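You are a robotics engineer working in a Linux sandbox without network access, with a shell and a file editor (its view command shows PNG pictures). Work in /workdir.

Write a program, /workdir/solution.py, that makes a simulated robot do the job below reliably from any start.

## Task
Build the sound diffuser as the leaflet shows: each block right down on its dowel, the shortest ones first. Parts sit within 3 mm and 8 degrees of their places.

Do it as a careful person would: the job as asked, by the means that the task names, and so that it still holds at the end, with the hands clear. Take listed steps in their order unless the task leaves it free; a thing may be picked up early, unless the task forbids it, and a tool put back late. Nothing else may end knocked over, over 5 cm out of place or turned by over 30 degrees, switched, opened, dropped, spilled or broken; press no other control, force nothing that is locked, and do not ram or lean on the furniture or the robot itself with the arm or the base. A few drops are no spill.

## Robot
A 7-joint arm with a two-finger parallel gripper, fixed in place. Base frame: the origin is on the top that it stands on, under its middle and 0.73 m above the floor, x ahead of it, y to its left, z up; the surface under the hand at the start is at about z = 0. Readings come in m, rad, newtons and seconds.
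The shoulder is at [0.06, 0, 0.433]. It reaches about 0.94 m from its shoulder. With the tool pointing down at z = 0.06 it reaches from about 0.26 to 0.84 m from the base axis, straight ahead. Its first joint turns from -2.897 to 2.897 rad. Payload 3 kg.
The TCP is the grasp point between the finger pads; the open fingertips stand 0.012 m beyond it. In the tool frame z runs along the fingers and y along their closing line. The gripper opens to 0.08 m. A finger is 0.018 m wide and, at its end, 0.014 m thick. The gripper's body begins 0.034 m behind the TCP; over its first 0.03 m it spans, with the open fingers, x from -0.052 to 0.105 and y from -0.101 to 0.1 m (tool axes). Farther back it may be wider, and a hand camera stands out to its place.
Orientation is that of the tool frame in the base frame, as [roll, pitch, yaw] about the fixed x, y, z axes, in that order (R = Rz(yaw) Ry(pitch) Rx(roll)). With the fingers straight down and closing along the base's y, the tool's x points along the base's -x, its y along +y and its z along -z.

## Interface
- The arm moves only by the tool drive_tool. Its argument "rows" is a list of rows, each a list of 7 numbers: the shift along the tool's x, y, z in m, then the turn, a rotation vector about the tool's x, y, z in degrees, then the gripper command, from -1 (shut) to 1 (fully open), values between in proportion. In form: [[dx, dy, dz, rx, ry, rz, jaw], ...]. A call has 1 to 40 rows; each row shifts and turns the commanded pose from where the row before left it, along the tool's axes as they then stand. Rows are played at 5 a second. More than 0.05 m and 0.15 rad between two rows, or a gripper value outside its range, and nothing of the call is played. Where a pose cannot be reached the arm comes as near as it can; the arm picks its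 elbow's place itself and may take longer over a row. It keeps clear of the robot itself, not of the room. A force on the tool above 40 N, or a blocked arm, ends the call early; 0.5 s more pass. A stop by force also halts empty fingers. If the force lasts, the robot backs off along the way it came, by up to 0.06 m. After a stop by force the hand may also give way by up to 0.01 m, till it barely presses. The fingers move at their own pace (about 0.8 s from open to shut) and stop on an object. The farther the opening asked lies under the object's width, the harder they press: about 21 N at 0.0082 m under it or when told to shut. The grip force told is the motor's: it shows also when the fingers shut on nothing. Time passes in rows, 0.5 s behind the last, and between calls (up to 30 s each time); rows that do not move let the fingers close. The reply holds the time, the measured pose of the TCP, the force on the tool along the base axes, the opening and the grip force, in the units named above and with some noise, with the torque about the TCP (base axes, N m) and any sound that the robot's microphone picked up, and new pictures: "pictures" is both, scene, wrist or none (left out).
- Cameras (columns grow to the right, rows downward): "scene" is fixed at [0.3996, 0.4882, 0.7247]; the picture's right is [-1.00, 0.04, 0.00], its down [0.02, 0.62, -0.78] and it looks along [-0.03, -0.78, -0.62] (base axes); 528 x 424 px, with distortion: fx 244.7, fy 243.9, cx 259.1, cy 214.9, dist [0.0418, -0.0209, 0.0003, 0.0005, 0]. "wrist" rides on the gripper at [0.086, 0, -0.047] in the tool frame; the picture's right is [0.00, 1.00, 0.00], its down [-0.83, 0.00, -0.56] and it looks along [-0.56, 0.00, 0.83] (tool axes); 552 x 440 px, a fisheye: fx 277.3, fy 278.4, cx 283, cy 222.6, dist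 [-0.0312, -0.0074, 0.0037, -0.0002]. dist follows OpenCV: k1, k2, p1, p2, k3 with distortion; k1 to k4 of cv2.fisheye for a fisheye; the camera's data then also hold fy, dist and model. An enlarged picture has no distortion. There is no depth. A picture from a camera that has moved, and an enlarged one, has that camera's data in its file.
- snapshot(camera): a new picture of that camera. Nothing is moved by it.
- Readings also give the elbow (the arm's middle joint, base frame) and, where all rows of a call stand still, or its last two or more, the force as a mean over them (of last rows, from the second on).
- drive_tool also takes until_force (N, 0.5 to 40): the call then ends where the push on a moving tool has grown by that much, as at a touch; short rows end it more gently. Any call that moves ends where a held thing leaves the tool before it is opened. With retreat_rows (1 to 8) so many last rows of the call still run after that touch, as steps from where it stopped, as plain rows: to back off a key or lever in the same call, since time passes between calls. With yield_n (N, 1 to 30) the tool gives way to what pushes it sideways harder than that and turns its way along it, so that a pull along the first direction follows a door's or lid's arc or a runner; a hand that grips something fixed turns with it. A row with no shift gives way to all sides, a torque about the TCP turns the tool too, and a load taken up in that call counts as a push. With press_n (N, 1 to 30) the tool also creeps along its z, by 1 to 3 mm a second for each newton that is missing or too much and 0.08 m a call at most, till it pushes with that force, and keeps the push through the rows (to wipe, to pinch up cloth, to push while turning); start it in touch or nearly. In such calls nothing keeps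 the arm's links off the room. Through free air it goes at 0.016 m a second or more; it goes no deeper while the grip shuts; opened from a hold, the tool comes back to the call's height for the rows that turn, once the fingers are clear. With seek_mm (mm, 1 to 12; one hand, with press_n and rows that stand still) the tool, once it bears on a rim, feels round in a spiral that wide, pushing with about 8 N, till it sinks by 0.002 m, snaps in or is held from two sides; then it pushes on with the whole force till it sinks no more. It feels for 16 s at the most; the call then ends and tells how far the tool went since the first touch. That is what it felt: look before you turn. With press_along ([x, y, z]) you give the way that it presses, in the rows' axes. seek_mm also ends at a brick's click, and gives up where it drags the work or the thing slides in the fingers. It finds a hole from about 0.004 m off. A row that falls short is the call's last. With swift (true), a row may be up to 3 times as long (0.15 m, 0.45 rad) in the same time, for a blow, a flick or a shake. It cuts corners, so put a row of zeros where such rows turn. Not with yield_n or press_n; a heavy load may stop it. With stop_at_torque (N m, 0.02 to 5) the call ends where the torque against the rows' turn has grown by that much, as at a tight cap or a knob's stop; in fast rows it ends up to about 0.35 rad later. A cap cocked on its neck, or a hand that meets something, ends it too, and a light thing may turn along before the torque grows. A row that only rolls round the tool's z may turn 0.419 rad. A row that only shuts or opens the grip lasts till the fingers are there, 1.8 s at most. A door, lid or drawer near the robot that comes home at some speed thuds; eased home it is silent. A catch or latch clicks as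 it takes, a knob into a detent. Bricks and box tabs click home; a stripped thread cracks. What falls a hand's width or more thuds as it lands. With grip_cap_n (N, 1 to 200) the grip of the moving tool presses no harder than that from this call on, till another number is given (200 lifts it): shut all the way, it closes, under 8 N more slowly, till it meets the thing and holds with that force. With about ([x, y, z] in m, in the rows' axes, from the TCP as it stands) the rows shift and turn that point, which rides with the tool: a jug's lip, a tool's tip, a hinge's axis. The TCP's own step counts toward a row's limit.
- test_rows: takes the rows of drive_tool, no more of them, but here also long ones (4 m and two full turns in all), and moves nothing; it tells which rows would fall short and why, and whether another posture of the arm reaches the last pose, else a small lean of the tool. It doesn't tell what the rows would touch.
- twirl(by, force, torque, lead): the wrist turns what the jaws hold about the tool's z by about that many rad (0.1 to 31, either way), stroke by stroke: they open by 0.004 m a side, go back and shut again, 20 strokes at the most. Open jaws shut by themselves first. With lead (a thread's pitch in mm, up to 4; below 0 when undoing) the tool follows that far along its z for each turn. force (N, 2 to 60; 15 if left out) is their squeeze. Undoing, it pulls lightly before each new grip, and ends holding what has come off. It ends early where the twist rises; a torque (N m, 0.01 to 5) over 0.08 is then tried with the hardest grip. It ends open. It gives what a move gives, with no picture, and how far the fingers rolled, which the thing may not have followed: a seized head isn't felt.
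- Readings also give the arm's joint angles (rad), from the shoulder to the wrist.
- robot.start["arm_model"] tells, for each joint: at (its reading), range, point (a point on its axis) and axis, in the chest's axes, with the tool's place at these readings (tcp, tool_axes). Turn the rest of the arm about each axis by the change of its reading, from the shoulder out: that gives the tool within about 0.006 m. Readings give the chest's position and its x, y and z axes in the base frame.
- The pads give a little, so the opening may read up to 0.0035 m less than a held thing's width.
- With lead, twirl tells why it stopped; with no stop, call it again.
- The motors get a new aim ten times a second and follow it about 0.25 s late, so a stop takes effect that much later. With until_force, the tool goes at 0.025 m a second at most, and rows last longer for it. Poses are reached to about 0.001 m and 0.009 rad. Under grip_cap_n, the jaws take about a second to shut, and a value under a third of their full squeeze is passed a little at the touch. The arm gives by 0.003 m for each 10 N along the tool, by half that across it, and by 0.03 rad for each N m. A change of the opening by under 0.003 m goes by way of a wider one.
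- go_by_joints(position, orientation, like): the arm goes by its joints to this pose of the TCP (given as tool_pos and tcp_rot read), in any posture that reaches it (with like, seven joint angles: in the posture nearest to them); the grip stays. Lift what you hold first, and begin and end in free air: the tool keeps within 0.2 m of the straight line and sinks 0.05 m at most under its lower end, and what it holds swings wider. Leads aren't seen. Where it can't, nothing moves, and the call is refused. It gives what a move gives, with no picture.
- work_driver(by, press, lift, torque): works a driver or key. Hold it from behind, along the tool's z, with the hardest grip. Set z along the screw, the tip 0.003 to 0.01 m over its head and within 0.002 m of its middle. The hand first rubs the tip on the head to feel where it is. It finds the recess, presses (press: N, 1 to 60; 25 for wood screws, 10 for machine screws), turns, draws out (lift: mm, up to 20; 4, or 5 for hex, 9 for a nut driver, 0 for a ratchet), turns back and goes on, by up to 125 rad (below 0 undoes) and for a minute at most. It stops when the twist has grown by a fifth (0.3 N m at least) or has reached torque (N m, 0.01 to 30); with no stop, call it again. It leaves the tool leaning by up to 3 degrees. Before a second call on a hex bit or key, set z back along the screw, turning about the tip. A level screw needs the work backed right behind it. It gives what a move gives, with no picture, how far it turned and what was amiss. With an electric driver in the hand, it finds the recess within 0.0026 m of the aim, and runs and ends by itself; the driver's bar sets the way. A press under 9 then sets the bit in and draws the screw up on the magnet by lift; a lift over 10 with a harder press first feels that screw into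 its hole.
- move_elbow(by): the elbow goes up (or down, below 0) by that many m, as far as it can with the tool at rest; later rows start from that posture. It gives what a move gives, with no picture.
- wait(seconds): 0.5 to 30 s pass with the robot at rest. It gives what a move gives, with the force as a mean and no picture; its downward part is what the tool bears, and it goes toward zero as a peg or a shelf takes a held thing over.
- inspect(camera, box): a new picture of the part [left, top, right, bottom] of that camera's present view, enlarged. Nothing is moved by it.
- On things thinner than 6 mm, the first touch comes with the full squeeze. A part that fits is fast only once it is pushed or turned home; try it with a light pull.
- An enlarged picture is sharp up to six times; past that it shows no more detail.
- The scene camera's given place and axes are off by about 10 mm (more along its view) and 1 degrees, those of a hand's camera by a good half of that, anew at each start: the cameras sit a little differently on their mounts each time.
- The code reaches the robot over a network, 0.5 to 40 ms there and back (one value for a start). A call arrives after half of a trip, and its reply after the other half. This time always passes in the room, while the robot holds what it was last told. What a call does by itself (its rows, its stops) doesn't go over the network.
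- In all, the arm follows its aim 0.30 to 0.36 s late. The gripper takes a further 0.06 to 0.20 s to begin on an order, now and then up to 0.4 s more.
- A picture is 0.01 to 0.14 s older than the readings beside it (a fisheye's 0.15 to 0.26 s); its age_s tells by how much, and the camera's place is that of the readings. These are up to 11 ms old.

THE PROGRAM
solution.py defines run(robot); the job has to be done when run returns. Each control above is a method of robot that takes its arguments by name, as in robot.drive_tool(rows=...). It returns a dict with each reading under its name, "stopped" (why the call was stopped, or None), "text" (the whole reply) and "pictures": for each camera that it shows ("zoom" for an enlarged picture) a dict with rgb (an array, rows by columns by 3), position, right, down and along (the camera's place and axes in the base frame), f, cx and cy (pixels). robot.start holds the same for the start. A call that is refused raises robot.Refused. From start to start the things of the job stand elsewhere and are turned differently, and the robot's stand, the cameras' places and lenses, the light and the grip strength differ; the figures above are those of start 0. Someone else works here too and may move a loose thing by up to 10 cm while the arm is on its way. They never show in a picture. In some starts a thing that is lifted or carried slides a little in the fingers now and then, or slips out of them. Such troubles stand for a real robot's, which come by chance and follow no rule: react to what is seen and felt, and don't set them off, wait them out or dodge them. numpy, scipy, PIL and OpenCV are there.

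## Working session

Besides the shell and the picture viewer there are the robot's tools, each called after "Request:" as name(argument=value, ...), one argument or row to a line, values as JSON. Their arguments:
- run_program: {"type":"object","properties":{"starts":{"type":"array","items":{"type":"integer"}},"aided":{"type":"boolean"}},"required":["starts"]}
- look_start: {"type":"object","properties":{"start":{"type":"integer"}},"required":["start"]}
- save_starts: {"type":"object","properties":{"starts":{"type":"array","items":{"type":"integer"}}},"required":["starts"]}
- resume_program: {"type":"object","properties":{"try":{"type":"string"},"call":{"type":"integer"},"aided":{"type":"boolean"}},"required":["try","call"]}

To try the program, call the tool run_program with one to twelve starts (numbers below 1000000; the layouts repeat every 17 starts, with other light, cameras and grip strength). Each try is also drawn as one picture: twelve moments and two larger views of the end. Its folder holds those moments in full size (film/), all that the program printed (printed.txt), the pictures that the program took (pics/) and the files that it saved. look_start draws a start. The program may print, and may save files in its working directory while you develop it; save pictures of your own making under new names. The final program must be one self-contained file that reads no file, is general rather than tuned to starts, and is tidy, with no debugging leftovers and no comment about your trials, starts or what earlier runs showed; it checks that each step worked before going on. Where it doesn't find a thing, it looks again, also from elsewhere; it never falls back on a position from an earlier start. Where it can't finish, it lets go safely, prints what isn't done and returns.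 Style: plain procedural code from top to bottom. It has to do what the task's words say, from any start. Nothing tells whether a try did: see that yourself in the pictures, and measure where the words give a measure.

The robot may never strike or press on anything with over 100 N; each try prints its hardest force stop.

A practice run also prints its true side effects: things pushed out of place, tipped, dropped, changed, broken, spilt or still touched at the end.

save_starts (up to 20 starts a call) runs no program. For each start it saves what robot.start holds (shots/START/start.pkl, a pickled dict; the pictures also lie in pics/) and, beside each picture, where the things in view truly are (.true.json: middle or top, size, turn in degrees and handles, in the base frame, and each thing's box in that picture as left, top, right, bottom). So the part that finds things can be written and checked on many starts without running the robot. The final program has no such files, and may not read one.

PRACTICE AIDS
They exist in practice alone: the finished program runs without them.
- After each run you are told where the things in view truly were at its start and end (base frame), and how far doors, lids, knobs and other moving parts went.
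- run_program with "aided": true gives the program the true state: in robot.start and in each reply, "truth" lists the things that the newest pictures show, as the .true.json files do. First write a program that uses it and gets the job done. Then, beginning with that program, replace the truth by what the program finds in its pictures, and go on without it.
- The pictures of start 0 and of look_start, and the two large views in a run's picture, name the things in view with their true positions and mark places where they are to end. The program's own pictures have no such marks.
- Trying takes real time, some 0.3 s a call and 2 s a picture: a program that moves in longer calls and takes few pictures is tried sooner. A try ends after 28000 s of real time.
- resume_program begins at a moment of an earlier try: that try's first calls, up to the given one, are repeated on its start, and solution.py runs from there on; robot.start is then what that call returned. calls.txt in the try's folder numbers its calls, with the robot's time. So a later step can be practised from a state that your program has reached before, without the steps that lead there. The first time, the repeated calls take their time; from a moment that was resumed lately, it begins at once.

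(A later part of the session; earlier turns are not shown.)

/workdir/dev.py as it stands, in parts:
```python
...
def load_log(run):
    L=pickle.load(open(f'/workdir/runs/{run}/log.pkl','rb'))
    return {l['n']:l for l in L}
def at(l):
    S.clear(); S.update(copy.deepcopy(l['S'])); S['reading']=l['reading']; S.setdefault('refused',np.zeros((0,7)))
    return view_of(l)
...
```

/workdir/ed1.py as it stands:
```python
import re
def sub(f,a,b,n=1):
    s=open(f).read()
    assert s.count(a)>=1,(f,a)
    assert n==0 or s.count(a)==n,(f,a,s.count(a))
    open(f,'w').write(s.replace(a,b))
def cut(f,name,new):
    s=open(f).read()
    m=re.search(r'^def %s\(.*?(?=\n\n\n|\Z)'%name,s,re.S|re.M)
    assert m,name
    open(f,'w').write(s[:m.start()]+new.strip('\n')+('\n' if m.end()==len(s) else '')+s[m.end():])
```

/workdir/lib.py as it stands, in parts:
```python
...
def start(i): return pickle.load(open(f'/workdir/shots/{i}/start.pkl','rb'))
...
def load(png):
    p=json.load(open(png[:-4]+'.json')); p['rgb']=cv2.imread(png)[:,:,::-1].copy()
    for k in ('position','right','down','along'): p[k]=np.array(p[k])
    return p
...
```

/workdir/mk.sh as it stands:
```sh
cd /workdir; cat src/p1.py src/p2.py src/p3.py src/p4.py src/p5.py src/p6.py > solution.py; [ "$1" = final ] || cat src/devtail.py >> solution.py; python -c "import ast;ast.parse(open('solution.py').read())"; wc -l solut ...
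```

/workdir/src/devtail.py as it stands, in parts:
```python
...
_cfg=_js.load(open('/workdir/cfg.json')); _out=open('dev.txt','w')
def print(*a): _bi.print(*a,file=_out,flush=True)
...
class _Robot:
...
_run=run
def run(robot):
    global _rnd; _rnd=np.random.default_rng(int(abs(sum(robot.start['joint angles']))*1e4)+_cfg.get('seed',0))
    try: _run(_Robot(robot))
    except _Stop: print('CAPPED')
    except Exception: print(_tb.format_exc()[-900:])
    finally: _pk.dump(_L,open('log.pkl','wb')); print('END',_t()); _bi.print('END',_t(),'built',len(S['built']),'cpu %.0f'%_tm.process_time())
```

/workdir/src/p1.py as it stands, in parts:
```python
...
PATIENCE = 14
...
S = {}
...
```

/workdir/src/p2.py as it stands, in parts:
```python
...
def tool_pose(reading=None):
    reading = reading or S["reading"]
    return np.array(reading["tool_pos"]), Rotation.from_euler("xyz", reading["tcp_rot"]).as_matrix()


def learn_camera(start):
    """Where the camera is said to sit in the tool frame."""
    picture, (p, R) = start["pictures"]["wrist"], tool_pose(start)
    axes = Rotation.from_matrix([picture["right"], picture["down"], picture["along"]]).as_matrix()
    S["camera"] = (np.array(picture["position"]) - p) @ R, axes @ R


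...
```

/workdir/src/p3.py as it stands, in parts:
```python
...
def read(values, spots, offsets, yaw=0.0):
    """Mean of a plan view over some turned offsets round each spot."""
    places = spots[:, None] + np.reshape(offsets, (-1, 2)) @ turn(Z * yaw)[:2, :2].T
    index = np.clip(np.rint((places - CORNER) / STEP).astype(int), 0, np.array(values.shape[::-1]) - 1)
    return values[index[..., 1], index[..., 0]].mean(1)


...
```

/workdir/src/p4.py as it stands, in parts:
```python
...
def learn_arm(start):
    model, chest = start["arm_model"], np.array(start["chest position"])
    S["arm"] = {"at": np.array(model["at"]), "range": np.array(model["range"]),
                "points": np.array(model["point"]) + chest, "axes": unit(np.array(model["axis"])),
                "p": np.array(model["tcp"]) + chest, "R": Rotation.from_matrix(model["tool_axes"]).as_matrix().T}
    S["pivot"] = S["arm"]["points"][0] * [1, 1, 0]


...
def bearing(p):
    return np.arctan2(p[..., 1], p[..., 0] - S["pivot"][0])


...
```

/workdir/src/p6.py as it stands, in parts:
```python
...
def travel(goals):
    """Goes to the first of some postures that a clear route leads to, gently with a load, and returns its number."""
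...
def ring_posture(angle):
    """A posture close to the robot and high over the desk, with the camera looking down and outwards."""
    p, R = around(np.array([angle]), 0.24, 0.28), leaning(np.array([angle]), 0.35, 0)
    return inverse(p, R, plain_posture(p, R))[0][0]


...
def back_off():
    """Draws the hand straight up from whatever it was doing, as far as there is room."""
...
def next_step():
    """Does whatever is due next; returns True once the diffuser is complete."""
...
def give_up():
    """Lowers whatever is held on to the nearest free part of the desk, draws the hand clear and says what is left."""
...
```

View /workdir/v/a.png

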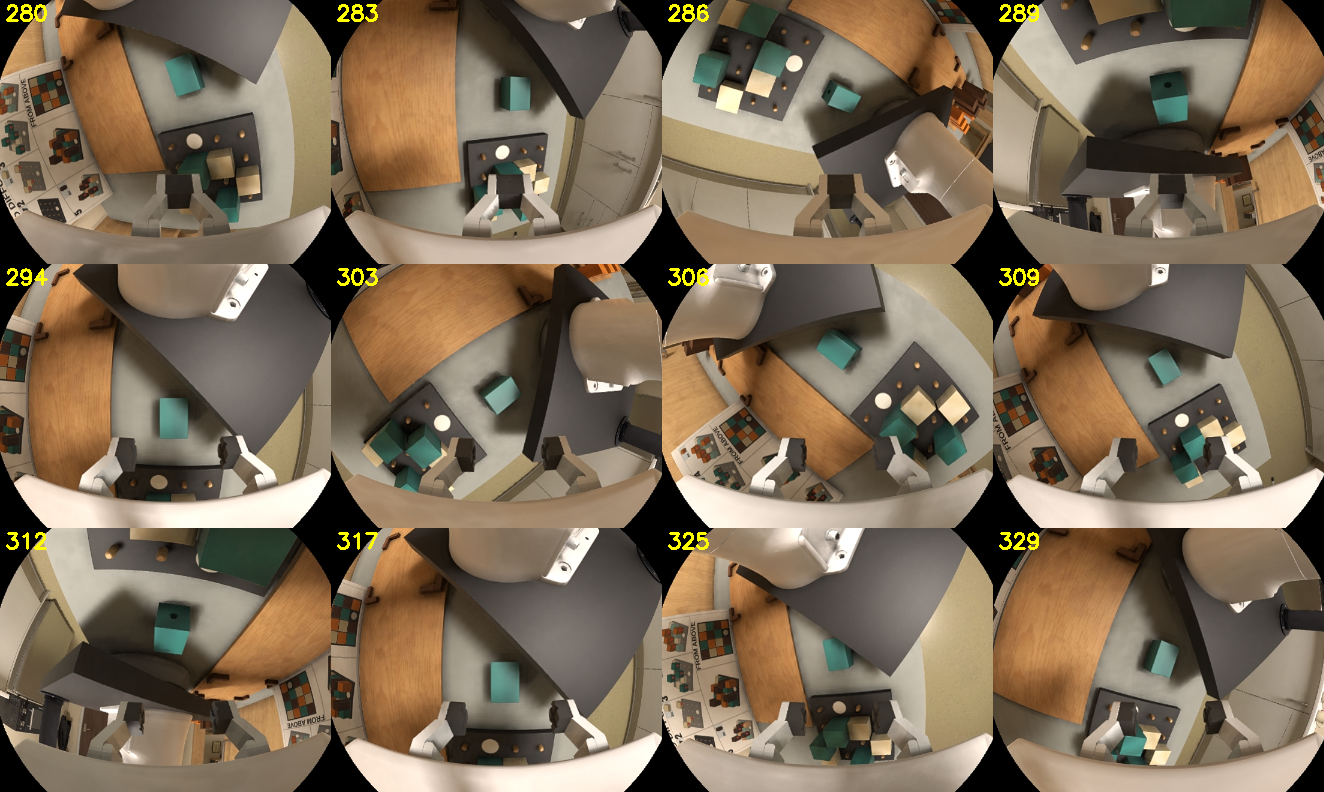

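Request:
run_program(
  starts=[106,102],
  aided=true,
)

```text
start 106: the program ran to its end; ended at 932 s after 573 calls; force stops 0; side effects: none; picture: runs/024_start106/film.png
truly, at the start (base frame, m): cream diffuser block middle [0.322, 0.075, 0.024], turned -132.0 degrees; cream diffuser block middle [0.272, 0.024, 0.024], turned -136.0 degrees; cream diffuser block middle [0.221, -0.027, 0.024], turned -138.0 degrees; teal diffuser block middle [0.371, 0.027, 0.037], turned -139.0 degrees; teal diffuser block middle [0.332, -0.028, 0.037], turned -8.0 degrees; teal diffuser block middle [0.269, -0.075, 0.037], turned -133.0 degrees; teal diffuser block middle [0.419, -0.021, 0.037], turned -137.0 degrees; orange diffuser block middle [-0.1, -0.348, 0.049], turned -138.0 degrees; orange diffuser block middle [-0.049, -0.297, 0.049], turned -132.0 degrees; orange diffuser block middle [0.001, -0.246, 0.049], turned -140.0 degrees; orange diffuser block middle [-0.052, -0.396, 0.049], turned -137.0 degrees; brown diffuser block middle [-0.001, -0.345, 0.062], turned -134.0 degrees; brown diffuser block middle [0.05, -0.294, 0.062], turned -137.0 degrees; brown diffuser block middle [-0.004, -0.444, 0.062], turned -137.0 degrees; brown diffuser block middle [0.047, -0.393, 0.062], turned -137.0 degrees; sliding door middle [0.325, -0.368, 0.311], slid to 0.97 (shut 0.0, open 0.97)
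truly, at the end (base frame, m): cream diffuser block middle [0.278, 0.303, 0.033], turned -45.0 degrees; cream diffuser block middle [0.278, 0.246, 0.033], turned 134.0 degrees; teal diffuser block middle [0.363, 0.218, 0.046], turned -135.0 degrees; teal diffuser block middle [0.306, 0.219, 0.046], turned 45.0 degrees; teal diffuser block middle [0.222, 0.246, 0.046], turned -45.0 degrees; teal diffuser block middle [0.335, 0.303, 0.046], turned -45.0 degrees; orange diffuser block middle [0.363, 0.275, 0.058], turned 45.0 degrees; orange diffuser block middle [0.306, 0.275, 0.058], turned 45.0 degrees; orange diffuser block middle [0.25, 0.275, 0.058], turned -45.0 degrees; orange diffuser block middle [0.307, 0.162, 0.058], turned -45.0 degrees; brown diffuser block middle [0.335, 0.19, 0.071], turned 45.0 degrees; brown diffuser block middle [0.25, 0.218, 0.071], turned -45.0 degrees; brown diffuser block middle [0.306, 0.332, 0.071], turned 45.0 degrees; brown diffuser block middle [0.335, 0.246, 0.071], turned -45.0 degrees; diffuser back plate middle [0.306, 0.247, 0.017], turned -45.0 degrees; diffuser leaflet middle [0.46, -0.118, 0.148], turned -135.0 degrees
truly, parts that move: sliding door slides from 0 (shut) to 970 (open) mm: 970 at the start, 970 to 970 on the way, 970 at the end
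END #573 t=932 built 15 cpu 61

start 102: the program ran to its end; ended at 1077 s after 646 calls; force stops 0; side effects: none; picture: runs/024_start102/film.png
truly, at the start (base frame, m): cream diffuser block middle [0.322, 0.075, 0.024], turned -132.0 degrees; cream diffuser block middle [0.272, 0.024, 0.024], turned -136.0 degrees; cream diffuser block middle [0.221, -0.027, 0.024], turned -138.0 degrees; teal diffuser block middle [0.371, 0.027, 0.037], turned -139.0 degrees; teal diffuser block middle [0.32, -0.024, 0.037], turned -130.0 degrees; teal diffuser block middle [0.269, -0.075, 0.037], turned -133.0 degrees; teal diffuser block middle [0.419, -0.021, 0.037], turned -137.0 degrees; orange diffuser block middle [-0.109, -0.361, 0.049], turned -139.0 degrees; orange diffuser block middle [-0.049, -0.297, 0.049], turned -132.0 degrees; orange diffuser block middle [0.001, -0.246, 0.049], turned -140.0 degrees; orange diffuser block middle [-0.052, -0.396, 0.049], turned -137.0 degrees; brown diffuser block middle [-0.001, -0.345, 0.062], turned -134.0 degrees; brown diffuser block middle [0.05, -0.294, 0.062], turned -137.0 degrees; brown diffuser block middle [-0.004, -0.444, 0.062], turned -137.0 degrees; brown diffuser block middle [0.047, -0.393, 0.062], turned -137.0 degrees; sliding door middle [0.325, -0.368, 0.311], slid to 0.97 (shut 0.0, open 0.97)
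truly, at the end (base frame, m): cream diffuser block middle [0.296, 0.338, 0.033], turned -135.0 degrees; cream diffuser block middle [0.241, 0.224, 0.033], turned -44.0 degrees; cream diffuser block middle [0.297, 0.225, 0.033], turned -134.0 degrees; teal diffuser block middle [0.324, 0.31, 0.046], turned -45.0 degrees; teal diffuser block middle [0.325, 0.253, 0.046], turned 46.0 degrees; teal diffuser block middle [0.297, 0.168, 0.046], turned -45.0 degrees; teal diffuser block middle [0.24, 0.28, 0.046], turned -135.0 degrees; orange diffuser block middle [0.268, 0.309, 0.058], turned -45.0 degrees; orange diffuser block middle [0.269, 0.252, 0.058], turned 45.0 degrees; orange diffuser block middle [0.269, 0.196, 0.058], turned -44.0 degrees; orange diffuser block middle [0.381, 0.253, 0.058], turned 45.0 degrees; brown diffuser block middle [0.297, 0.281, 0.071], turned 45.0 degrees; brown diffuser block middle [0.353, 0.281, 0.071], turned -135.0 degrees; brown diffuser block middle [0.212, 0.252, 0.071], turned 46.0 degrees; brown diffuser block middle [0.325, 0.196, 0.071], turned 136.0 degrees; diffuser back plate middle [0.297, 0.253, 0.017], turned 45.0 degrees
truly, parts that move: sliding door slides from 0 (shut) to 970 (open) mm: 970 at the start, 970 to 970 on the way, 970 at the end; iron heat dial turns from 0 (shut) to 270 (open) degrees: 0 at the start, 0 to 0 on the way, 0 at the end
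END #646 t=1076 built 15 cpu 75
```

```bash
cd /workdir; cat > e.py <<'E'
exec(open('ed1.py').read())
s=open('src/p6.py').read()
s=s[:s.index('def run(robot):')]+'''def build():
    """Takes one step after another, recovering from setbacks while there is progress; says whether the job is done."""
    troubled, most_built, steps_left = False, 0, PATIENCE
    while steps_left > 0:
        steps_left -= 1
        try:
            if troubled:
                troubled = False
                back_off()
            if next_step():
                travel([ring_posture(bearing(tool_pose()[0]))])
                return True
        except (Trouble, ValueError) as trouble:
            print(f"Setback: {trouble}.")
            S["setbacks"] += 1
            troubled = True
        if len(S["built"]) > most_built:
            most_built, steps_left, S["setbacks"] = len(S["built"]), PATIENCE, 0
    return False


def run(robot):
    S.clear()
    S.update(robot=robot, reading=robot.start, jaw=1.0, held=None, things=[], pattern={}, built={}, mount=np.zeros(6),
             random=np.random.default_rng(0), refused=np.zeros((0, 7)), doubt=None, surveyed=False, calibrated=False,
             setbacks=0)
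    learn_arm(robot.start)
    learn_camera(robot.start)
    if build():
        print("Done: every block sits on its dowel.")
    else:
        give_up()
'''
open('src/p6.py','w').write(s)
sub('src/devtail.py',"    try: _run(_Robot(robot))\n","""    try:
        if _cfg.get('resume'): exec(open('/workdir/'+_cfg['resume']).read(),globals(),{'robot':_Robot(robot)})
        else: _run(_Robot(robot))
""")
sub('src/devtail.py',"            else:\n                ex=[","""            elif name=='test_rows': pass
            else:
                if name=='drive_tool' and not o['stopped'] and ('short' in o['text'] or 'reach' in o['text']): print('  #%d TEXT'%s.n,o['text'][:400])
                ex=[""")
E
python e.py
cat > res1.py <<'E'
import pickle
L=pickle.load(open('/workdir/runs/024_start106/log.pkl','rb'))
l=[l for l in L if len(l['S']['built'])==6][0]
S.clear(); S.update(l['S']); S.update(robot=robot,reading=robot.start,held=None,jaw=-1.0,setbacks=1)
S['things']=[t for t in S['things'] if 'cell' in t or t['kind']!='teal']
S['doubt']=np.array([0.2,0.13,0.05])
print(S['built'])
back_off()
o=robot.test_rows(rows=[[0,0,0.05,0,0,0,0]]*8); print({k:v for k,v in o.items() if k not in('pictures',)})
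print(build())
E
echo '{"cap":600,"setbacks":3,"aim":0.0,"resume":"res1.py"}' > cfg.json; sh mk.sh; sed -n '234,240p' runs/023_start106/calls.txt
```

```text
2052 solution.py
234 370.2 s drive_tool
235 372.1 s go_by_joints
236 373.4 s go_by_joints
237 374.6 s go_by_joints
238 376.9 s go_by_joints
239 380.1 s drive_tool
240 382.1 s go_by_joints
```

Request:
resume_program(
  try="023_start106",
  call=238,
  aided=true,
)

```text
start 106: the program ran to its end; ended at 600 s after 135 calls; force stops 0; side effects: dif teal3 is still touched; picture: runs/025_start106/film.png
truly, at the start (base frame, m): cream diffuser block middle [0.322, 0.075, 0.024], turned -132.0 degrees; cream diffuser block middle [0.272, 0.024, 0.024], turned -136.0 degrees; cream diffuser block middle [0.221, -0.027, 0.024], turned -138.0 degrees; teal diffuser block middle [0.371, 0.027, 0.037], turned -139.0 degrees; teal diffuser block middle [0.332, -0.028, 0.037], turned -8.0 degrees; teal diffuser block middle [0.269, -0.075, 0.037], turned -133.0 degrees; teal diffuser block middle [0.419, -0.021, 0.037], turned -137.0 degrees; orange diffuser block middle [-0.1, -0.348, 0.049], turned -138.0 degrees; orange diffuser block middle [-0.049, -0.297, 0.049], turned -132.0 degrees; orange diffuser block middle [0.001, -0.246, 0.049], turned -140.0 degrees; orange diffuser block middle [-0.052, -0.396, 0.049], turned -137.0 degrees; brown diffuser block middle [-0.001, -0.345, 0.062], turned -134.0 degrees; brown diffuser block middle [0.05, -0.294, 0.062], turned -137.0 degrees; brown diffuser block middle [-0.004, -0.444, 0.062], turned -137.0 degrees; brown diffuser block middle [0.047, -0.393, 0.062], turned -137.0 degrees; sliding door middle [0.325, -0.368, 0.311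], slid to 0.97 (shut 0.0, open 0.97)
truly, at the end (base frame, m): cream diffuser block middle [0.389, 0.245, 0.033], turned -136.0 degrees; cream diffuser block middle [0.277, 0.303, 0.033], turned -45.0 degrees; cream diffuser block middle [0.276, 0.246, 0.033], turned 152.0 degrees; teal diffuser block middle [0.361, 0.217, 0.046], turned -135.0 degrees; teal diffuser block middle [0.325, 0.166, 0.044], turned 20.0 degrees; teal diffuser block middle [0.217, 0.249, 0.086], turned 135.0 degrees; teal diffuser block middle [0.334, 0.302, 0.046], turned -135.0 degrees; orange diffuser block middle [0.001, -0.246, 0.049], turned -140.0 degrees; orange diffuser block middle [-0.052, -0.396, 0.049], turned -137.0 degrees; brown diffuser block middle [-0.001, -0.345, 0.062], turned -134.0 degrees; brown diffuser block middle [0.05, -0.294, 0.062], turned -137.0 degrees; brown diffuser block middle [-0.004, -0.444, 0.062], turned -137.0 degrees; brown diffuser block middle [0.047, -0.393, 0.062], turned -137.0 degrees; diffuser back plate middle [0.305, 0.246, 0.017], turned -45.0 degrees; diffuser leaflet middle [0.46, -0.118, 0.148], turned -135.0 degrees
truly, parts that move: sliding door slides from 0 (shut) to 970 (open) mm: 970 at the start, 970 to 970 on the way, 970 at the end
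END #136 t=600 built 6 cpu 16
```

```bash
cd /workdir; cut -c1-420 runs/025_start106/dev.txt
```

```text
{(0, 3): 'cream', (1, 0): 'cream', (2, 1): 'cream', (0, 1): 'teal', (1, 3): 'teal', (2, 2): 'teal'}
  #1 drive_tool z=0.1394 w=0.0000 F=[-0.2, -0.5, 0.7]: stopped in row 8: the held thing left the tool; the commanded pose is now the measured one 
{'stopped': None, 'text': "would fall short: row 2, 3, 4, 5, 6, 7, 8 (row 2: the arm would meet the robot's body; short by 0.029 m and 0.0 rad; another posture of the arm reaches the last pose)", 'would fall short': "row 2, 3, 4, 5, 6, 7, 8 (row 2: the arm would meet the robot's body; short by 0.029 m and 0.0 rad; another posture of the arm reaches the last pose)", 'truth': [{'name': 'cream diffuser block', 'centre':
  plate [304.79 246.07] -45.44 agrees 0.71 of 746 err [-0.2  0.1  1. ] yaw -0.4 tilt 0/0.0
  hole unseen [-0.72 -0.69 -0.  ]
#11 t=384 STOCK 15 [('teal', [0.164, 0.134, 0.019], 'up -0.00 agrees 0.62', 'err [-0.1 -0.5  0. ] yaw -36.2 tilt 90/90.0')]
  hole  [-0.72 -0.69 -0.  ]
#14 t=389 PICK ROUGH teal [0.164, 0.134, 0.019] head -162 lean 29 w 62/80 rise 0.06 cost 2.6 [ 0.9  0.3 -0.   2.9  0.2  0.5  0.5]
  hole  [-0.72 -0.7  -0.  ]
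  #21 TEXT t: 404.2
tool_pos: [0.1696, 0.139, 0.0526]
tcp_rot: [-2.85, -0.501, -2.958]
force: [-0.8, 0.1, 0.1]
ft_torque: [0.0, 0.03, 0.01]
gripper_width: 0.0798
finger_force: 0.0
joint angles: [0.846, 0.517, 0.037, 2.868, 0.183, 0.33, 0.436]
elbow: [0.213, 0.1726, 0.6665]
out of reach, approached as far as the arm can: row 7 (row 7: the arm would meet the robot's body; short by 0.003 m and 0.0 rad)
joints a
  #21 drive_tool z=0.0526 w=0.0798 F=[-0.8, 0.1, 0.1]:  [('out of reach, approached as far as the arm can', "row 7 (row 7: the arm would meet the robot's body; short by 0.003 m and 0.0 rad)")]
  before grip err [ 0.6 -0.4  0. ] yaw -35.7 tilt 90/90.0 agrees 0.69
Setback: the fingers did not close on the teal part.
  #24 TEXT t: 408.9
tool_pos: [0.1697, 0.1391, 0.0525]
tcp_rot: [-2.85, -0.501, -2.958]
force: [-0.6, -0.2, 0.4]
ft_torque: [0.0, -0.03, 0.0]
gripper_width: 0.0693
finger_force: 0.1
joint angles: [0.846, 0.518, 0.037, 2.868, 0.183, 0.33, 0.436]
elbow: [0.213, 0.1726, 0.6665]
out of reach, approached as far as the arm can: row 1 (row 1: the arm would meet the robot's body; short by 0.005 m and 0.0 rad)
joints
  #24 drive_tool z=0.0525 w=0.0693 F=[-0.6, -0.2, 0.4]:  [('out of reach, approached as far as the arm can', "row 1 (row 1: the arm would meet the robot's body; short by 0.005 m and 0.0 rad)")]
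  plate [305.18 246.28] -45.31 agrees 0.74 of 403 err [0.2 0.3 1. ] yaw -0.3 tilt 0/0.0
  hole unseen [-0.86 -0.51 -0.  ]
#33 t=422 STOCK 15 [('teal', [0.172, 0.113, 0.019], 'up -0.00 agrees 0.61', 'err [-0.2  0.2  0. ] yaw -13.0 tilt 90/90.0')]
  hole  [-0.86 -0.51 -0.  ]
#36 t=430 PICK ROUGH teal [0.172, 0.113, 0.019] head -160 lean 33 w 48/68 rise 0.06 cost 2.7 [0.8 0.4 0.  2.8 0.  0.6 0.5]
  hole  [-0.86 -0.52 -0.  ]
  before grip err [-0.2  0.1  0. ] yaw -12.7 tilt 90/90.0 agrees 0.91
  in hand [-10.04   5.56  14.  ] w 0.0380
#45 t=449 SET DOWN [0.389, 0.061, 0.028]
  held [-7.44  2.77 13.5 ] err [0.9 2.1 0.4] yaw -26.9 tilt 90/80.5
  held [-7.78  2.7  13.53] err [0.4 2.5 0.6] yaw 36.2 tilt 80/89.2
  #59 drive_tool z=0.0513 w=0.0379 F=[-0.4, -0.1, -0.5]: stopped in row 5: touch 
  let go #59 t=464 bottom 8.6
  plate [304.93 246.16] -45.51 agrees 0.73 of 834 
#70 t=479 STOCK 15 []
#70 t=479 PICK  teal [0.386, 0.055, 0.028] head -154 lean -30 w 38/58 rise 0.05 cost 6.7 [ 1.   0.5 -0.6  2.8  2.7  0.6 -2.6]
  hole  [-0.9  -0.44 -0.  ]
  before grip err [0.2 0.5 0. ] yaw -13.7 tilt 90/90.0 agrees 0.60
  in hand [-7.11 -0.06 16.22] w 0.0373
#78 t=495 SEAT (3, 0)
  held [-7.29  0.09 16.25] err [ 0.3 -0.5 -0. ] yaw -0.2 tilt 0/0.6
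  plate [304.6 246.2] -45.46 agrees 0.77 of 260 err [-0.4  0.2  1. ] yaw -0.5 tilt 0/0.0
  offs 37:0.5/0.3 37:0.5/0.4 37:0.5/0.4 37:0.5/0.4 37:0.5/0.4
  lowered False above 37.4 entry 30 off [ 0.41 -0.31]
  held [-7.07  0.12 16.56] err [ 1.   0.1 -0.1] yaw 0.0 tilt 1/0.9
  plate [304.75 246.39] -45.36 agrees 0.77 of 260 err [-0.3  0.4  1. ] yaw -0.4 tilt 0/0.0
  offs 37:1.2/0.2 36:0.4/0.2 36:0.4/0.2 36:0.4/0.2 36:0.4/0.2
  lowered False above 35.6 entry 30 off [-0.43  0.02]
  held [-6.78  0.14 16.63] err [-0.  -0.2  0.8] yaw 0.5 tilt 2/0.4
  plate [304.59 246.4 ] -45.34 agrees 0.76 of 261 err [-0.4  0.4  1. ] yaw -0.3 tilt 0/0.0
  offs 37:0.9/0.3 37:0.9/0.3 37:0.9/0.3 37:0.9/0.3 37:0.9/0.3
  lowered False above 36.9 entry 30 off [-0.86  0.05]
  held [-6.77  0.15 16.62] err [ 0.8 -1.   0.3] yaw 0.4 tilt 2/0.1
  plate [304.53 246.2 ] -45.43 agrees 0.76 of 261 err [-0.5  0.2  1. ] yaw -0.4 tilt 0/0.0
  offs 37:0.5/0.2 35:0.4/0.5 35:0.4/0.5 35:0.4/0.5 34:1.4/0.5
  lowered False above 34.1 entry 30 off [-1.13  0.78]
CAPPED
END #136 t=600
```

View /workdir/runs/025_start106/film.png

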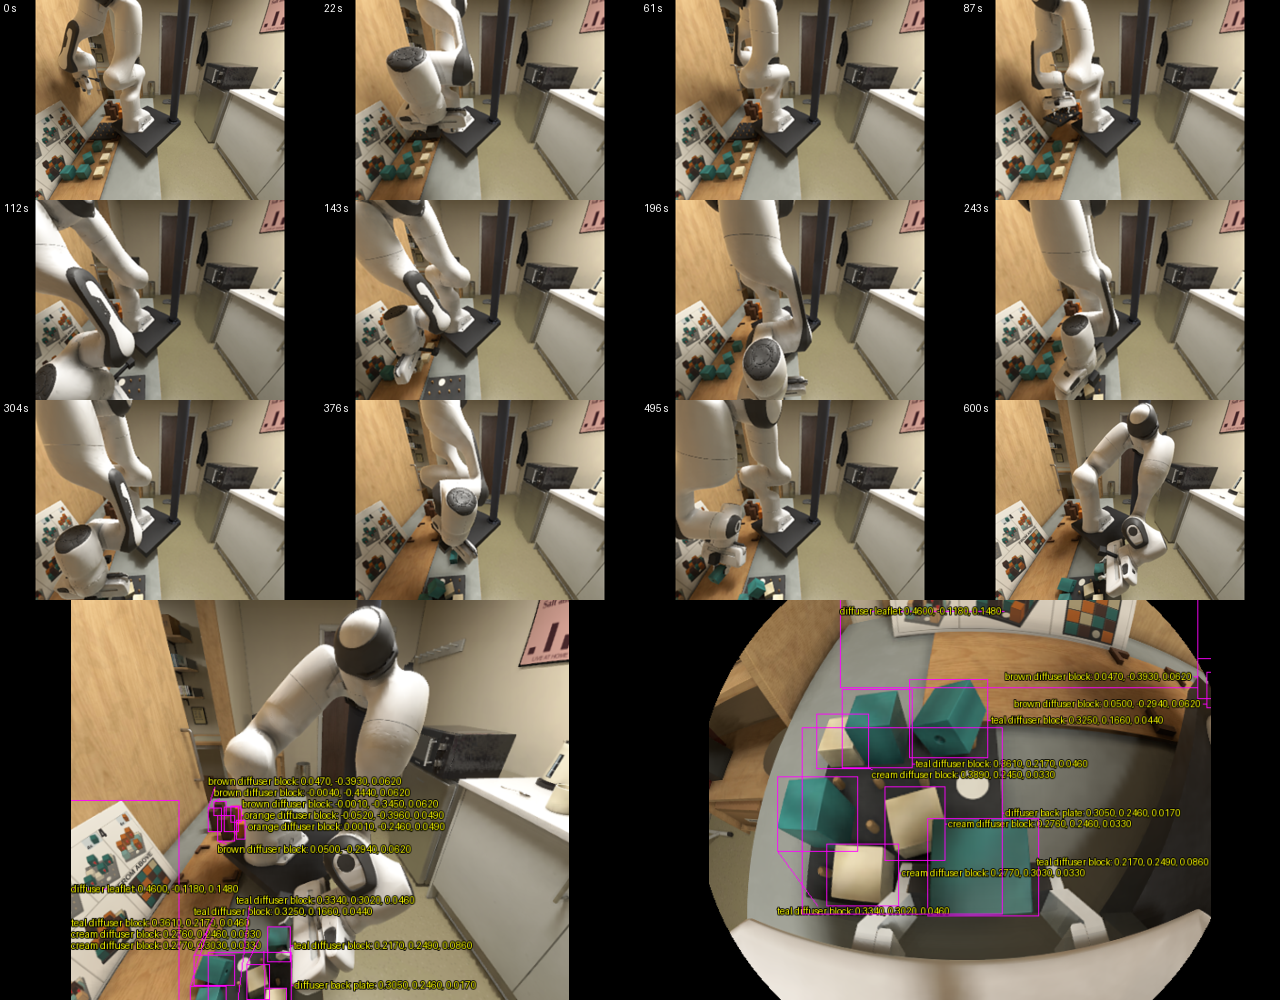

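```bash
cd /workdir; sed -n '312,345p' runs/025_start106/calls.txt | awk '{printf "%s:%s:%s ",$1,$2,substr($4,1,4)}'; echo; cat > t46.py <<'E'
PARTS=['p1','p2','p3','p4','p5','p6']
exec(open('dev.py').read())
L=load_log('025_start106')
for n,l in L.items():
    if n>60: print(n,np.array(l['reading']['joint angles']),np.array(l['reading']['tool_pos'])*1000,[(t['name'][:4],t['centre'],t.get('tilt')) for t in l['truth'] if 'teal' in t['name']])
print(S.keys()); at(L[n]); print(S['arm']['range'].T); print(L[n]['reading']['text'])
E
python t46.py
```

```text
312:486.9:snap 313:488.8:driv 314:491.6:driv 315:493.3:driv 316:495.1:driv 317:498.1:go_b 318:499.2:go_b 319:500.3:go_b 320:501.8:go_b 321:503.3:go_b 322:504.8:go_b 323:506.2:go_b 324:507.4:go_b 325:508.6:go_b 326:509.7:go_b 327:510.9:go_b 328:512.1:go_b 329:513.2:go_b 330:514.4:go_b 331:515.5:go_b 332:516.5:go_b 333:517.5:go_b 334:518.6:go_b 335:519.5:go_b 336:520.5:go_b 337:521.5:wait 338:521.6:snap 339:523.1:driv 340:524.5:driv 341:526.8:driv 342:529.8:driv 343:538.4:driv 344:539.8:driv 345:540.8:driv 
64 [0.22 0.18 0.02 2.5  0.04 0.87 1.05] [431.2  97.1 199.2] [('teal', [0.361, 0.217, 0.046], 0), ('teal', [0.309, 0.219, 0.068], 28), ('teal', [0.386, 0.055, 0.028], 90), ('teal', [0.334, 0.302, 0.046], 0)]
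67 [ 0.07 -0.11 -0.05  2.85  0.26  0.66 -0.39] [363.8  22.3 211.1] [('teal', [0.361, 0.217, 0.046], 0), ('teal', [0.309, 0.219, 0.068], 28), ('teal', [0.386, 0.055, 0.028], 90), ('teal', [0.334, 0.302, 0.046], 0)]
70 [ 0.16 -0.13 -0.07  2.85  0.04  0.43 -2.44] [417.9  34.4 233. ] [('teal', [0.361, 0.217, 0.046], 0), ('teal', [0.309, 0.219, 0.068], 28), ('teal', [0.386, 0.055, 0.028], 90), ('teal', [0.334, 0.302, 0.046], 0)]
74 [ 1.    0.52 -0.65  2.77  2.65  0.65 -2.63] [373.8  49.4  88. ] [('teal', [0.361, 0.217, 0.046], 0), ('teal', [0.309, 0.219, 0.068], 28), ('teal', [0.386, 0.055, 0.028], 90), ('teal', [0.334, 0.302, 0.046], 0)]
100 [ 2.42  0.8  -0.79  2.59 -0.19  0.78 -0.6 ] [213.1 253.9 109.5] [('teal', [0.361, 0.217, 0.046], 0), ('teal', [0.325, 0.166, 0.044], 94), ('teal', [0.22, 0.247, 0.095], 0), ('teal', [0.334, 0.302, 0.046], 0)]
109 [ 2.4   0.81 -0.77  2.58 -0.18  0.76 -0.59] [212.6 254.7 102.5] [('teal', [0.361, 0.217, 0.046], 0), ('teal', [0.325, 0.166, 0.044], 94), ('teal', [0.219, 0.247, 0.088], 1), ('teal', [0.334, 0.302, 0.046], 0)]
118 [ 2.39  0.8  -0.77  2.59 -0.18  0.74 -0.59] [212.7 253.4 102.3] [('teal', [0.361, 0.217, 0.046], 0), ('teal', [0.325, 0.166, 0.044], 94), ('teal', [0.22, 0.246, 0.087], 2), ('teal', [0.334, 0.302, 0.046], 0)]
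127 [ 2.38  0.79 -0.77  2.59 -0.18  0.73 -0.59] [213.6 253.5 101.9] [('teal', [0.361, 0.217, 0.046], 0), ('teal', [0.325, 0.166, 0.044], 94), ('teal', [0.22, 0.247, 0.087], 2), ('teal', [0.334, 0.302, 0.046], 0)]
dict_keys([])
[[-2.86 -1.73 -2.86  0.1  -2.86 -0.58 -3.65]
 [ 2.86  1.73  2.86  3.04  2.86  3.12  2.08]]
t: 580.8
tool_pos: [0.2136, 0.2535, 0.1019]
tcp_rot: [-3.136, -1.005, -0.803]
force: [1.1, 0.6, 0.0]
mean force: [0.34, -0.15, -0.36]
ft_torque: [-0.05, 0.01, -0.03]
gripper_width: 0.0373
finger_force: 42.9
joint angles: [2.384, 0.792, -0.77, 2.594, -0.185, 0.733, -0.592]
elbow: [-0.0934, 0.2253, 0.6151]
chest position: [-0.0, 0.0, 0.4328]
chest axes: [[1.0, 0.0, 0.0], [0.0, 1.0, 0.0], [0.0, 0.0, 1.0]]
```

```bash
cd /workdir; cat > t46.py <<'E'
PARTS=['p1','p2','p3','p4','p5','p6']
exec(open('dev.py').read())
L=load_log('025_start106')
for n,l in L.items():
    if n<66: print(n,np.array(l['reading']['joint angles']),np.array(l['reading']['tool_pos'])*1000,[(t['centre'],t.get('tilt')) for t in l['truth'] if 'teal' in t['name'] and abs(t['centre'][0]-.305)<.02 or 'cream' in t['name'] and abs(t['centre'][1]-.246)<.02 and t['centre'][0]<.3])
E
python t46.py;  sed -n '272,300p;339,348p' runs/025_start106/calls.txt | awk '{printf "%s:%s:%s ",$1,$2,substr($4,1,4)}'; ls runs/025_start106/film
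```

```text
5 [ 0.87 -0.13  0.14  2.91 -0.16  0.78  1.09] [207.1 201.9 202.6] [([0.276, 0.246, 0.033], 0), ([0.309, 0.219, 0.068], 28)]
8 [ 0.51  0.03 -0.31  2.81  0.34  1.03 -0.44] [268.1  83.9 193. ] [([0.276, 0.246, 0.033], 0), ([0.309, 0.219, 0.068], 28)]
11 [ 0.84 -0.15  0.05  2.81 -0.05  0.91 -1.46] [240.4 210.3 229.9] [([0.276, 0.246, 0.033], 0), ([0.309, 0.219, 0.068], 28)]
14 [ 0.92  0.22  0.05  2.79  0.02  0.75 -2.59] [187.4 195.5 133.3] [([0.276, 0.246, 0.033], 0), ([0.309, 0.219, 0.068], 28)]
19 [ 0.87  0.35 -0.    2.86  0.15  0.51  0.46] [188.  155.6  91.3] [([0.276, 0.246, 0.033], 0), ([0.309, 0.219, 0.068], 28)]
27 [ 0.49 -0.06 -0.13  2.92  0.22  0.96 -0.62] [228.4  94.1 192.6] [([0.276, 0.246, 0.033], 0), ([0.309, 0.219, 0.068], 28)]
30 [ 1.16 -0.27  0.07  2.92 -0.07  0.94 -2.01] [150.2 220.6 234.5] [([0.276, 0.246, 0.033], 0), ([0.309, 0.219, 0.068], 28)]
33 [ 1.25 -0.15  0.11  2.92 -0.04  0.94  0.97] [111.  203.7 206.3] [([0.276, 0.246, 0.033], 0), ([0.309, 0.219, 0.068], 28)]
36 [ 0.77  0.15  0.02  2.89  0.04  0.61 -2.71] [217.6 161.2 134.4] [([0.276, 0.246, 0.033], 0), ([0.309, 0.219, 0.068], 28)]
41 [ 0.75  0.42  0.02  2.79 -0.01  0.61  0.54] [198.7 139.4  82.2] [([0.276, 0.246, 0.033], 0), ([0.309, 0.219, 0.068], 28)]
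53 [ 0.19  0.6   0.    2.36 -0.04  0.85  0.52] [388.9  61.   65.8] [([0.276, 0.246, 0.033], 0), ([0.309, 0.219, 0.068], 28)]
57 [ 0.23  0.67  0.07  2.28 -0.41  1.01  0.26] [392.7  63.1  62.9] [([0.276, 0.246, 0.033], 0), ([0.309, 0.219, 0.068], 28)]
64 [0.22 0.18 0.02 2.5  0.04 0.87 1.05] [431.2  97.1 199.2] [([0.276, 0.246, 0.033], 0), ([0.309, 0.219, 0.068], 28)]
272:429.2:go_b 273:430.2:wait 274:430.2:snap 275:433.1:driv 276:438.0:go_b 277:439.7:go_b 278:440.8:wait 279:440.8:snap 280:443.1:driv 281:445.9:driv 282:447.5:driv 283:449.3:driv 284:451.7:go_b 285:452.7:go_b 286:453.7:go_b 287:454.7:go_b 288:455.7:go_b 289:456.6:go_b 290:457.7:wait 291:457.7:snap 292:458.9:go_b 293:460.0:go_b 294:461.0:wait 295:461.0:snap 296:462.8:driv 297:464.3:driv 298:465.9:driv 299:467.7:driv 300:469.7:go_b 339:523.1:driv 340:524.5:driv 341:526.8:driv 342:529.8:driv 343:538.4:driv 344:539.8:driv 345:540.8:driv 346:541.8:wait 347:541.8:snap 348:543.2:driv 00_0s.png
01_22s.png
02_61s.png
03_87s.png
04_112s.png
05_143s.png
06_196s.png
07_243s.png
08_304s.png
09_376s.png
10_495s.png
11_600s.png
```

```bash
cd /workdir; python - <<'E'
import cv2,numpy as np
a=cv2.imread('/workdir/runs/025_start106/film/11_600s.png'); b=cv2.imread('/workdir/runs/025_start106/film/00_0s.png'); print(a.shape)
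cv2.imwrite('/workdir/v/a.png',cv2.resize(np.hstack([b,a]),None,fx=1.3,fy=1.3,interpolation=cv2.INTER_CUBIC))
E
cat > res2.py <<'E'
S.clear(); S.update(robot=robot,reading=robot.start,held=None,jaw=-1.0,setbacks=0,built={})
print(robot.start['text'])
for k in range(3):
    p,R=tool_pose()
    d=(-Z*0.002)@R
    rows=[[*d.tolist(),0,0,0,-1.0]]*5
    print(robot.test_rows(rows=rows)['text'])
    S['reading']=robot.drive_tool(rows=rows,until_force=8); print(S['reading']['text'])
E
echo '{"cap":6000,"setbacks":3,"aim":0.0,"resume":"res2.py"}' > cfg.json
```

```text
(400, 640, 3)
```

View /workdir/v/a.png

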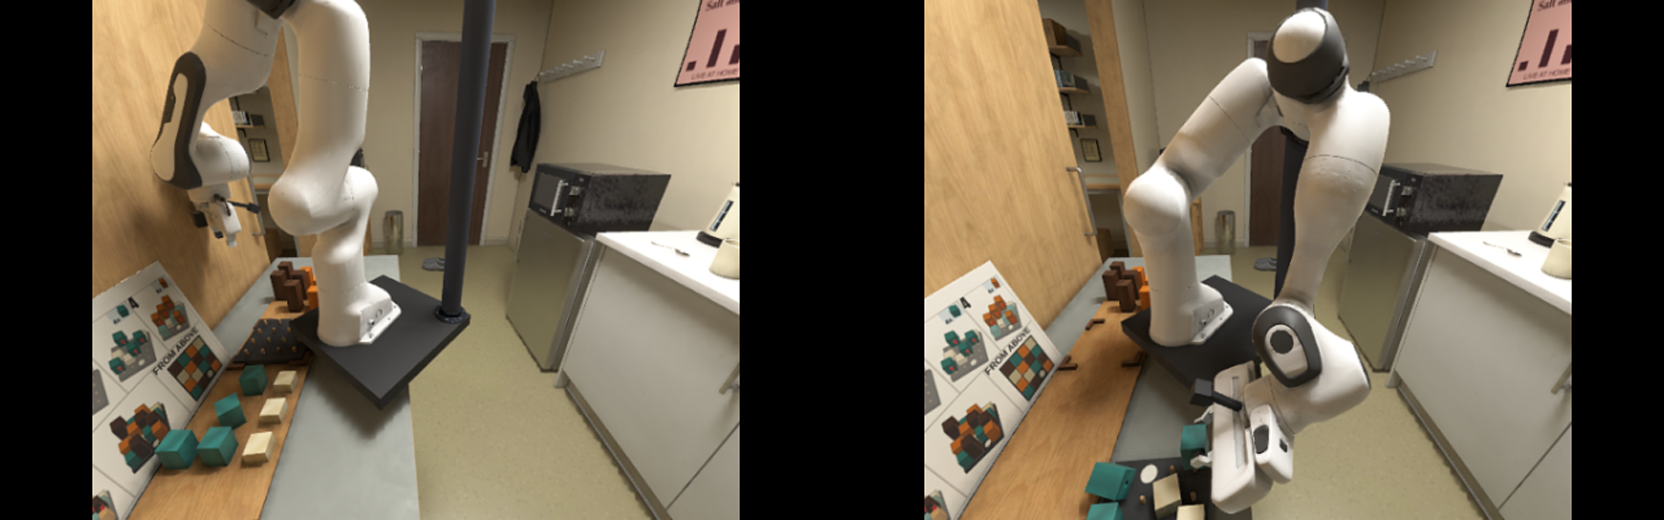

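Request:
resume_program(
  try="025_start106",
  call=338,
  aided=true,
)

```text
start 106: the program ran to its end; ended at 532 s after 6 calls; force stops 0; side effects: none; picture: runs/026_start106/film.png
truly, at the start (base frame, m): cream diffuser block middle [0.322, 0.075, 0.024], turned -132.0 degrees; cream diffuser block middle [0.272, 0.024, 0.024], turned -136.0 degrees; cream diffuser block middle [0.221, -0.027, 0.024], turned -138.0 degrees; teal diffuser block middle [0.371, 0.027, 0.037], turned -139.0 degrees; teal diffuser block middle [0.332, -0.028, 0.037], turned -8.0 degrees; teal diffuser block middle [0.269, -0.075, 0.037], turned -133.0 degrees; teal diffuser block middle [0.419, -0.021, 0.037], turned -137.0 degrees; orange diffuser block middle [-0.1, -0.348, 0.049], turned -138.0 degrees; orange diffuser block middle [-0.049, -0.297, 0.049], turned -132.0 degrees; orange diffuser block middle [0.001, -0.246, 0.049], turned -140.0 degrees; orange diffuser block middle [-0.052, -0.396, 0.049], turned -137.0 degrees; brown diffuser block middle [-0.001, -0.345, 0.062], turned -134.0 degrees; brown diffuser block middle [0.05, -0.294, 0.062], turned -137.0 degrees; brown diffuser block middle [-0.004, -0.444, 0.062], turned -137.0 degrees; brown diffuser block middle [0.047, -0.393, 0.062], turned -137.0 degrees; sliding door middle [0.325, -0.368, 0.311], slid to 0.97 (shut 0.0, open 0.97)
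truly, at the end (base frame, m): cream diffuser block middle [0.389, 0.245, 0.033], turned -136.0 degrees; cream diffuser block middle [0.277, 0.303, 0.033], turned -45.0 degrees; cream diffuser block middle [0.276, 0.246, 0.033], turned 156.0 degrees; teal diffuser block middle [0.361, 0.217, 0.046], turned -135.0 degrees; teal diffuser block middle [0.309, 0.219, 0.068], turned 70.0 degrees; teal diffuser block middle [0.125, 0.117, 0.019], turned 39.0 degrees; teal diffuser block middle [0.334, 0.302, 0.046], turned -135.0 degrees; orange diffuser block middle [0.001, -0.246, 0.049], turned -140.0 degrees; orange diffuser block middle [-0.052, -0.396, 0.049], turned -137.0 degrees; brown diffuser block middle [-0.001, -0.345, 0.062], turned -134.0 degrees; brown diffuser block middle [0.05, -0.294, 0.062], turned -137.0 degrees; brown diffuser block middle [-0.004, -0.444, 0.062], turned -137.0 degrees; brown diffuser block middle [0.047, -0.393, 0.062], turned -137.0 degrees; diffuser back plate middle [0.305, 0.246, 0.017], turned -45.0 degrees; diffuser leaflet middle [0.46, -0.118, 0.148], turned -135.0 degrees
truly, parts that move: sliding door slides from 0 (shut) to 970 (open) mm: 970 at the start, 970 to 970 on the way, 970 at the end
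END #6 t=532 built 0 cpu 1
```

```bash
cd /workdir && ls && wc -l src/*.py && cat cfg.json && cat mk.sh && cat runs/026_start106/dev.txt | tail -60
```

```text
cal0.pkl
cfg.json
col.npy
colours.txt
dev.py
ds.py
e.py
ed1.py
f1.npy
f2.npy
fit0.pkl
fit1.pkl
good_023.py
head.py
head2.py
head3.py
kin.py
lay.py
lib.py
match.pkl
mk.sh
mont.py
o1.txt
o2.txt
pics
px.npy
px.pkl
res1.py
res2.py
runs
selfq.npz
setcol.py
shots
solution.py
src
start0
state8.pkl
t1.py
t10.py
t11.py
t12.py
t13.py
t14.py
t15.py
t16.py
t17.py
t18.py
t19.py
t2.py
t20.py
t21.py
t22.py
t23.py
t24.py
t25.py
t26.py
t27.py
t28.py
t29.py
t3.py
t30.py
t31.py
t32.py
t33.py
t34.py
t35.py
t36.py
t37.py
t38.py
t39.py
t4.py
t40.py
t41.py
t42.py
t43.py
t44.py
t45.py
t46.py
t5.py
t6.py
t7.py
t8.py
t9.py
tsurvey.py
v
verify.py
    87 src/devtail.py
   143 src/p1.py
   204 src/p2.py
   392 src/p3.py
   255 src/p4.py
   300 src/p5.py
   671 src/p6.py
    33 src/probe.py
  2085 total
{"cap":6000,"setbacks":3,"aim":0.0,"resume":"res2.py"}
cd /workdir; cat src/p1.py src/p2.py src/p3.py src/p4.py src/p5.py src/p6.py > solution.py; [ "$1" = final ] || cat src/devtail.py >> solution.py; python -c "import ast;ast.parse(open('solution.py').read())"; wc -l solution.py
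taken
every row is in reach
t: 528.5
tool_pos: [0.213, 0.2535, 0.0997]
tcp_rot: [3.138, -1.041, -0.785]
force: [-1.1, 0.1, 0.0]
ft_torque: [0.0, -0.01, -0.01]
gripper_width: 0.0
finger_force: 33.2
joint angles: [2.391, 0.82, -0.757, 2.573, -0.182, 0.761, -0.593]
elbow: [-0.1016, 0.227, 0.6053]
joints allow a turn about the tool's z of: [0.175, -3.491]
chest position: [-0.0, 0.0, 0.4328]
chest axes: [[1.0, 0.0, 0.0], [0.0, 1.0, 0.0], [0.0, 0.0, 1.0]]
every row is in reach
t: 530.1
tool_pos: [0.2133, 0.2539, 0.0983]
tcp_rot: [3.138, -1.041, -0.785]
force: [0.0, 0.0, -0.2]
ft_torque: [0.02, -0.03, -0.01]
gripper_width: 0.0
finger_force: 33.4
joint angles: [2.388, 0.824, -0.754, 2.571, -0.18, 0.757, -0.593]
elbow: [-0.101, 0.2277, 0.599]
joints allow a turn about the tool's z of: [0.175, -2.793]
chest position: [-0.0, 0.0, 0.4328]
chest axes: [[1.0, 0.0, 0.0], [0.0, 1.0, 0.0], [0.0, 0.0, 1.0]]
every row is in reach
t: 531.7
tool_pos: [0.2133, 0.2539, 0.0983]
tcp_rot: [3.138, -1.041, -0.785]
force: [0.5, 0.0, 0.3]
ft_torque: [-0.04, 0.01, 0.0]
gripper_width: 0.0
finger_force: 32.9
joint angles: [2.388, 0.824, -0.754, 2.571, -0.18, 0.757, -0.593]
elbow: [-0.101, 0.2277, 0.599]
joints allow a turn about the tool's z of: [0.175, -2.793]
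chest position: [-0.0, 0.0, 0.4328]
chest axes: [[1.0, 0.0, 0.0], [0.0, 1.0, 0.0], [0.0, 0.0, 1.0]]
END #6 t=532
```

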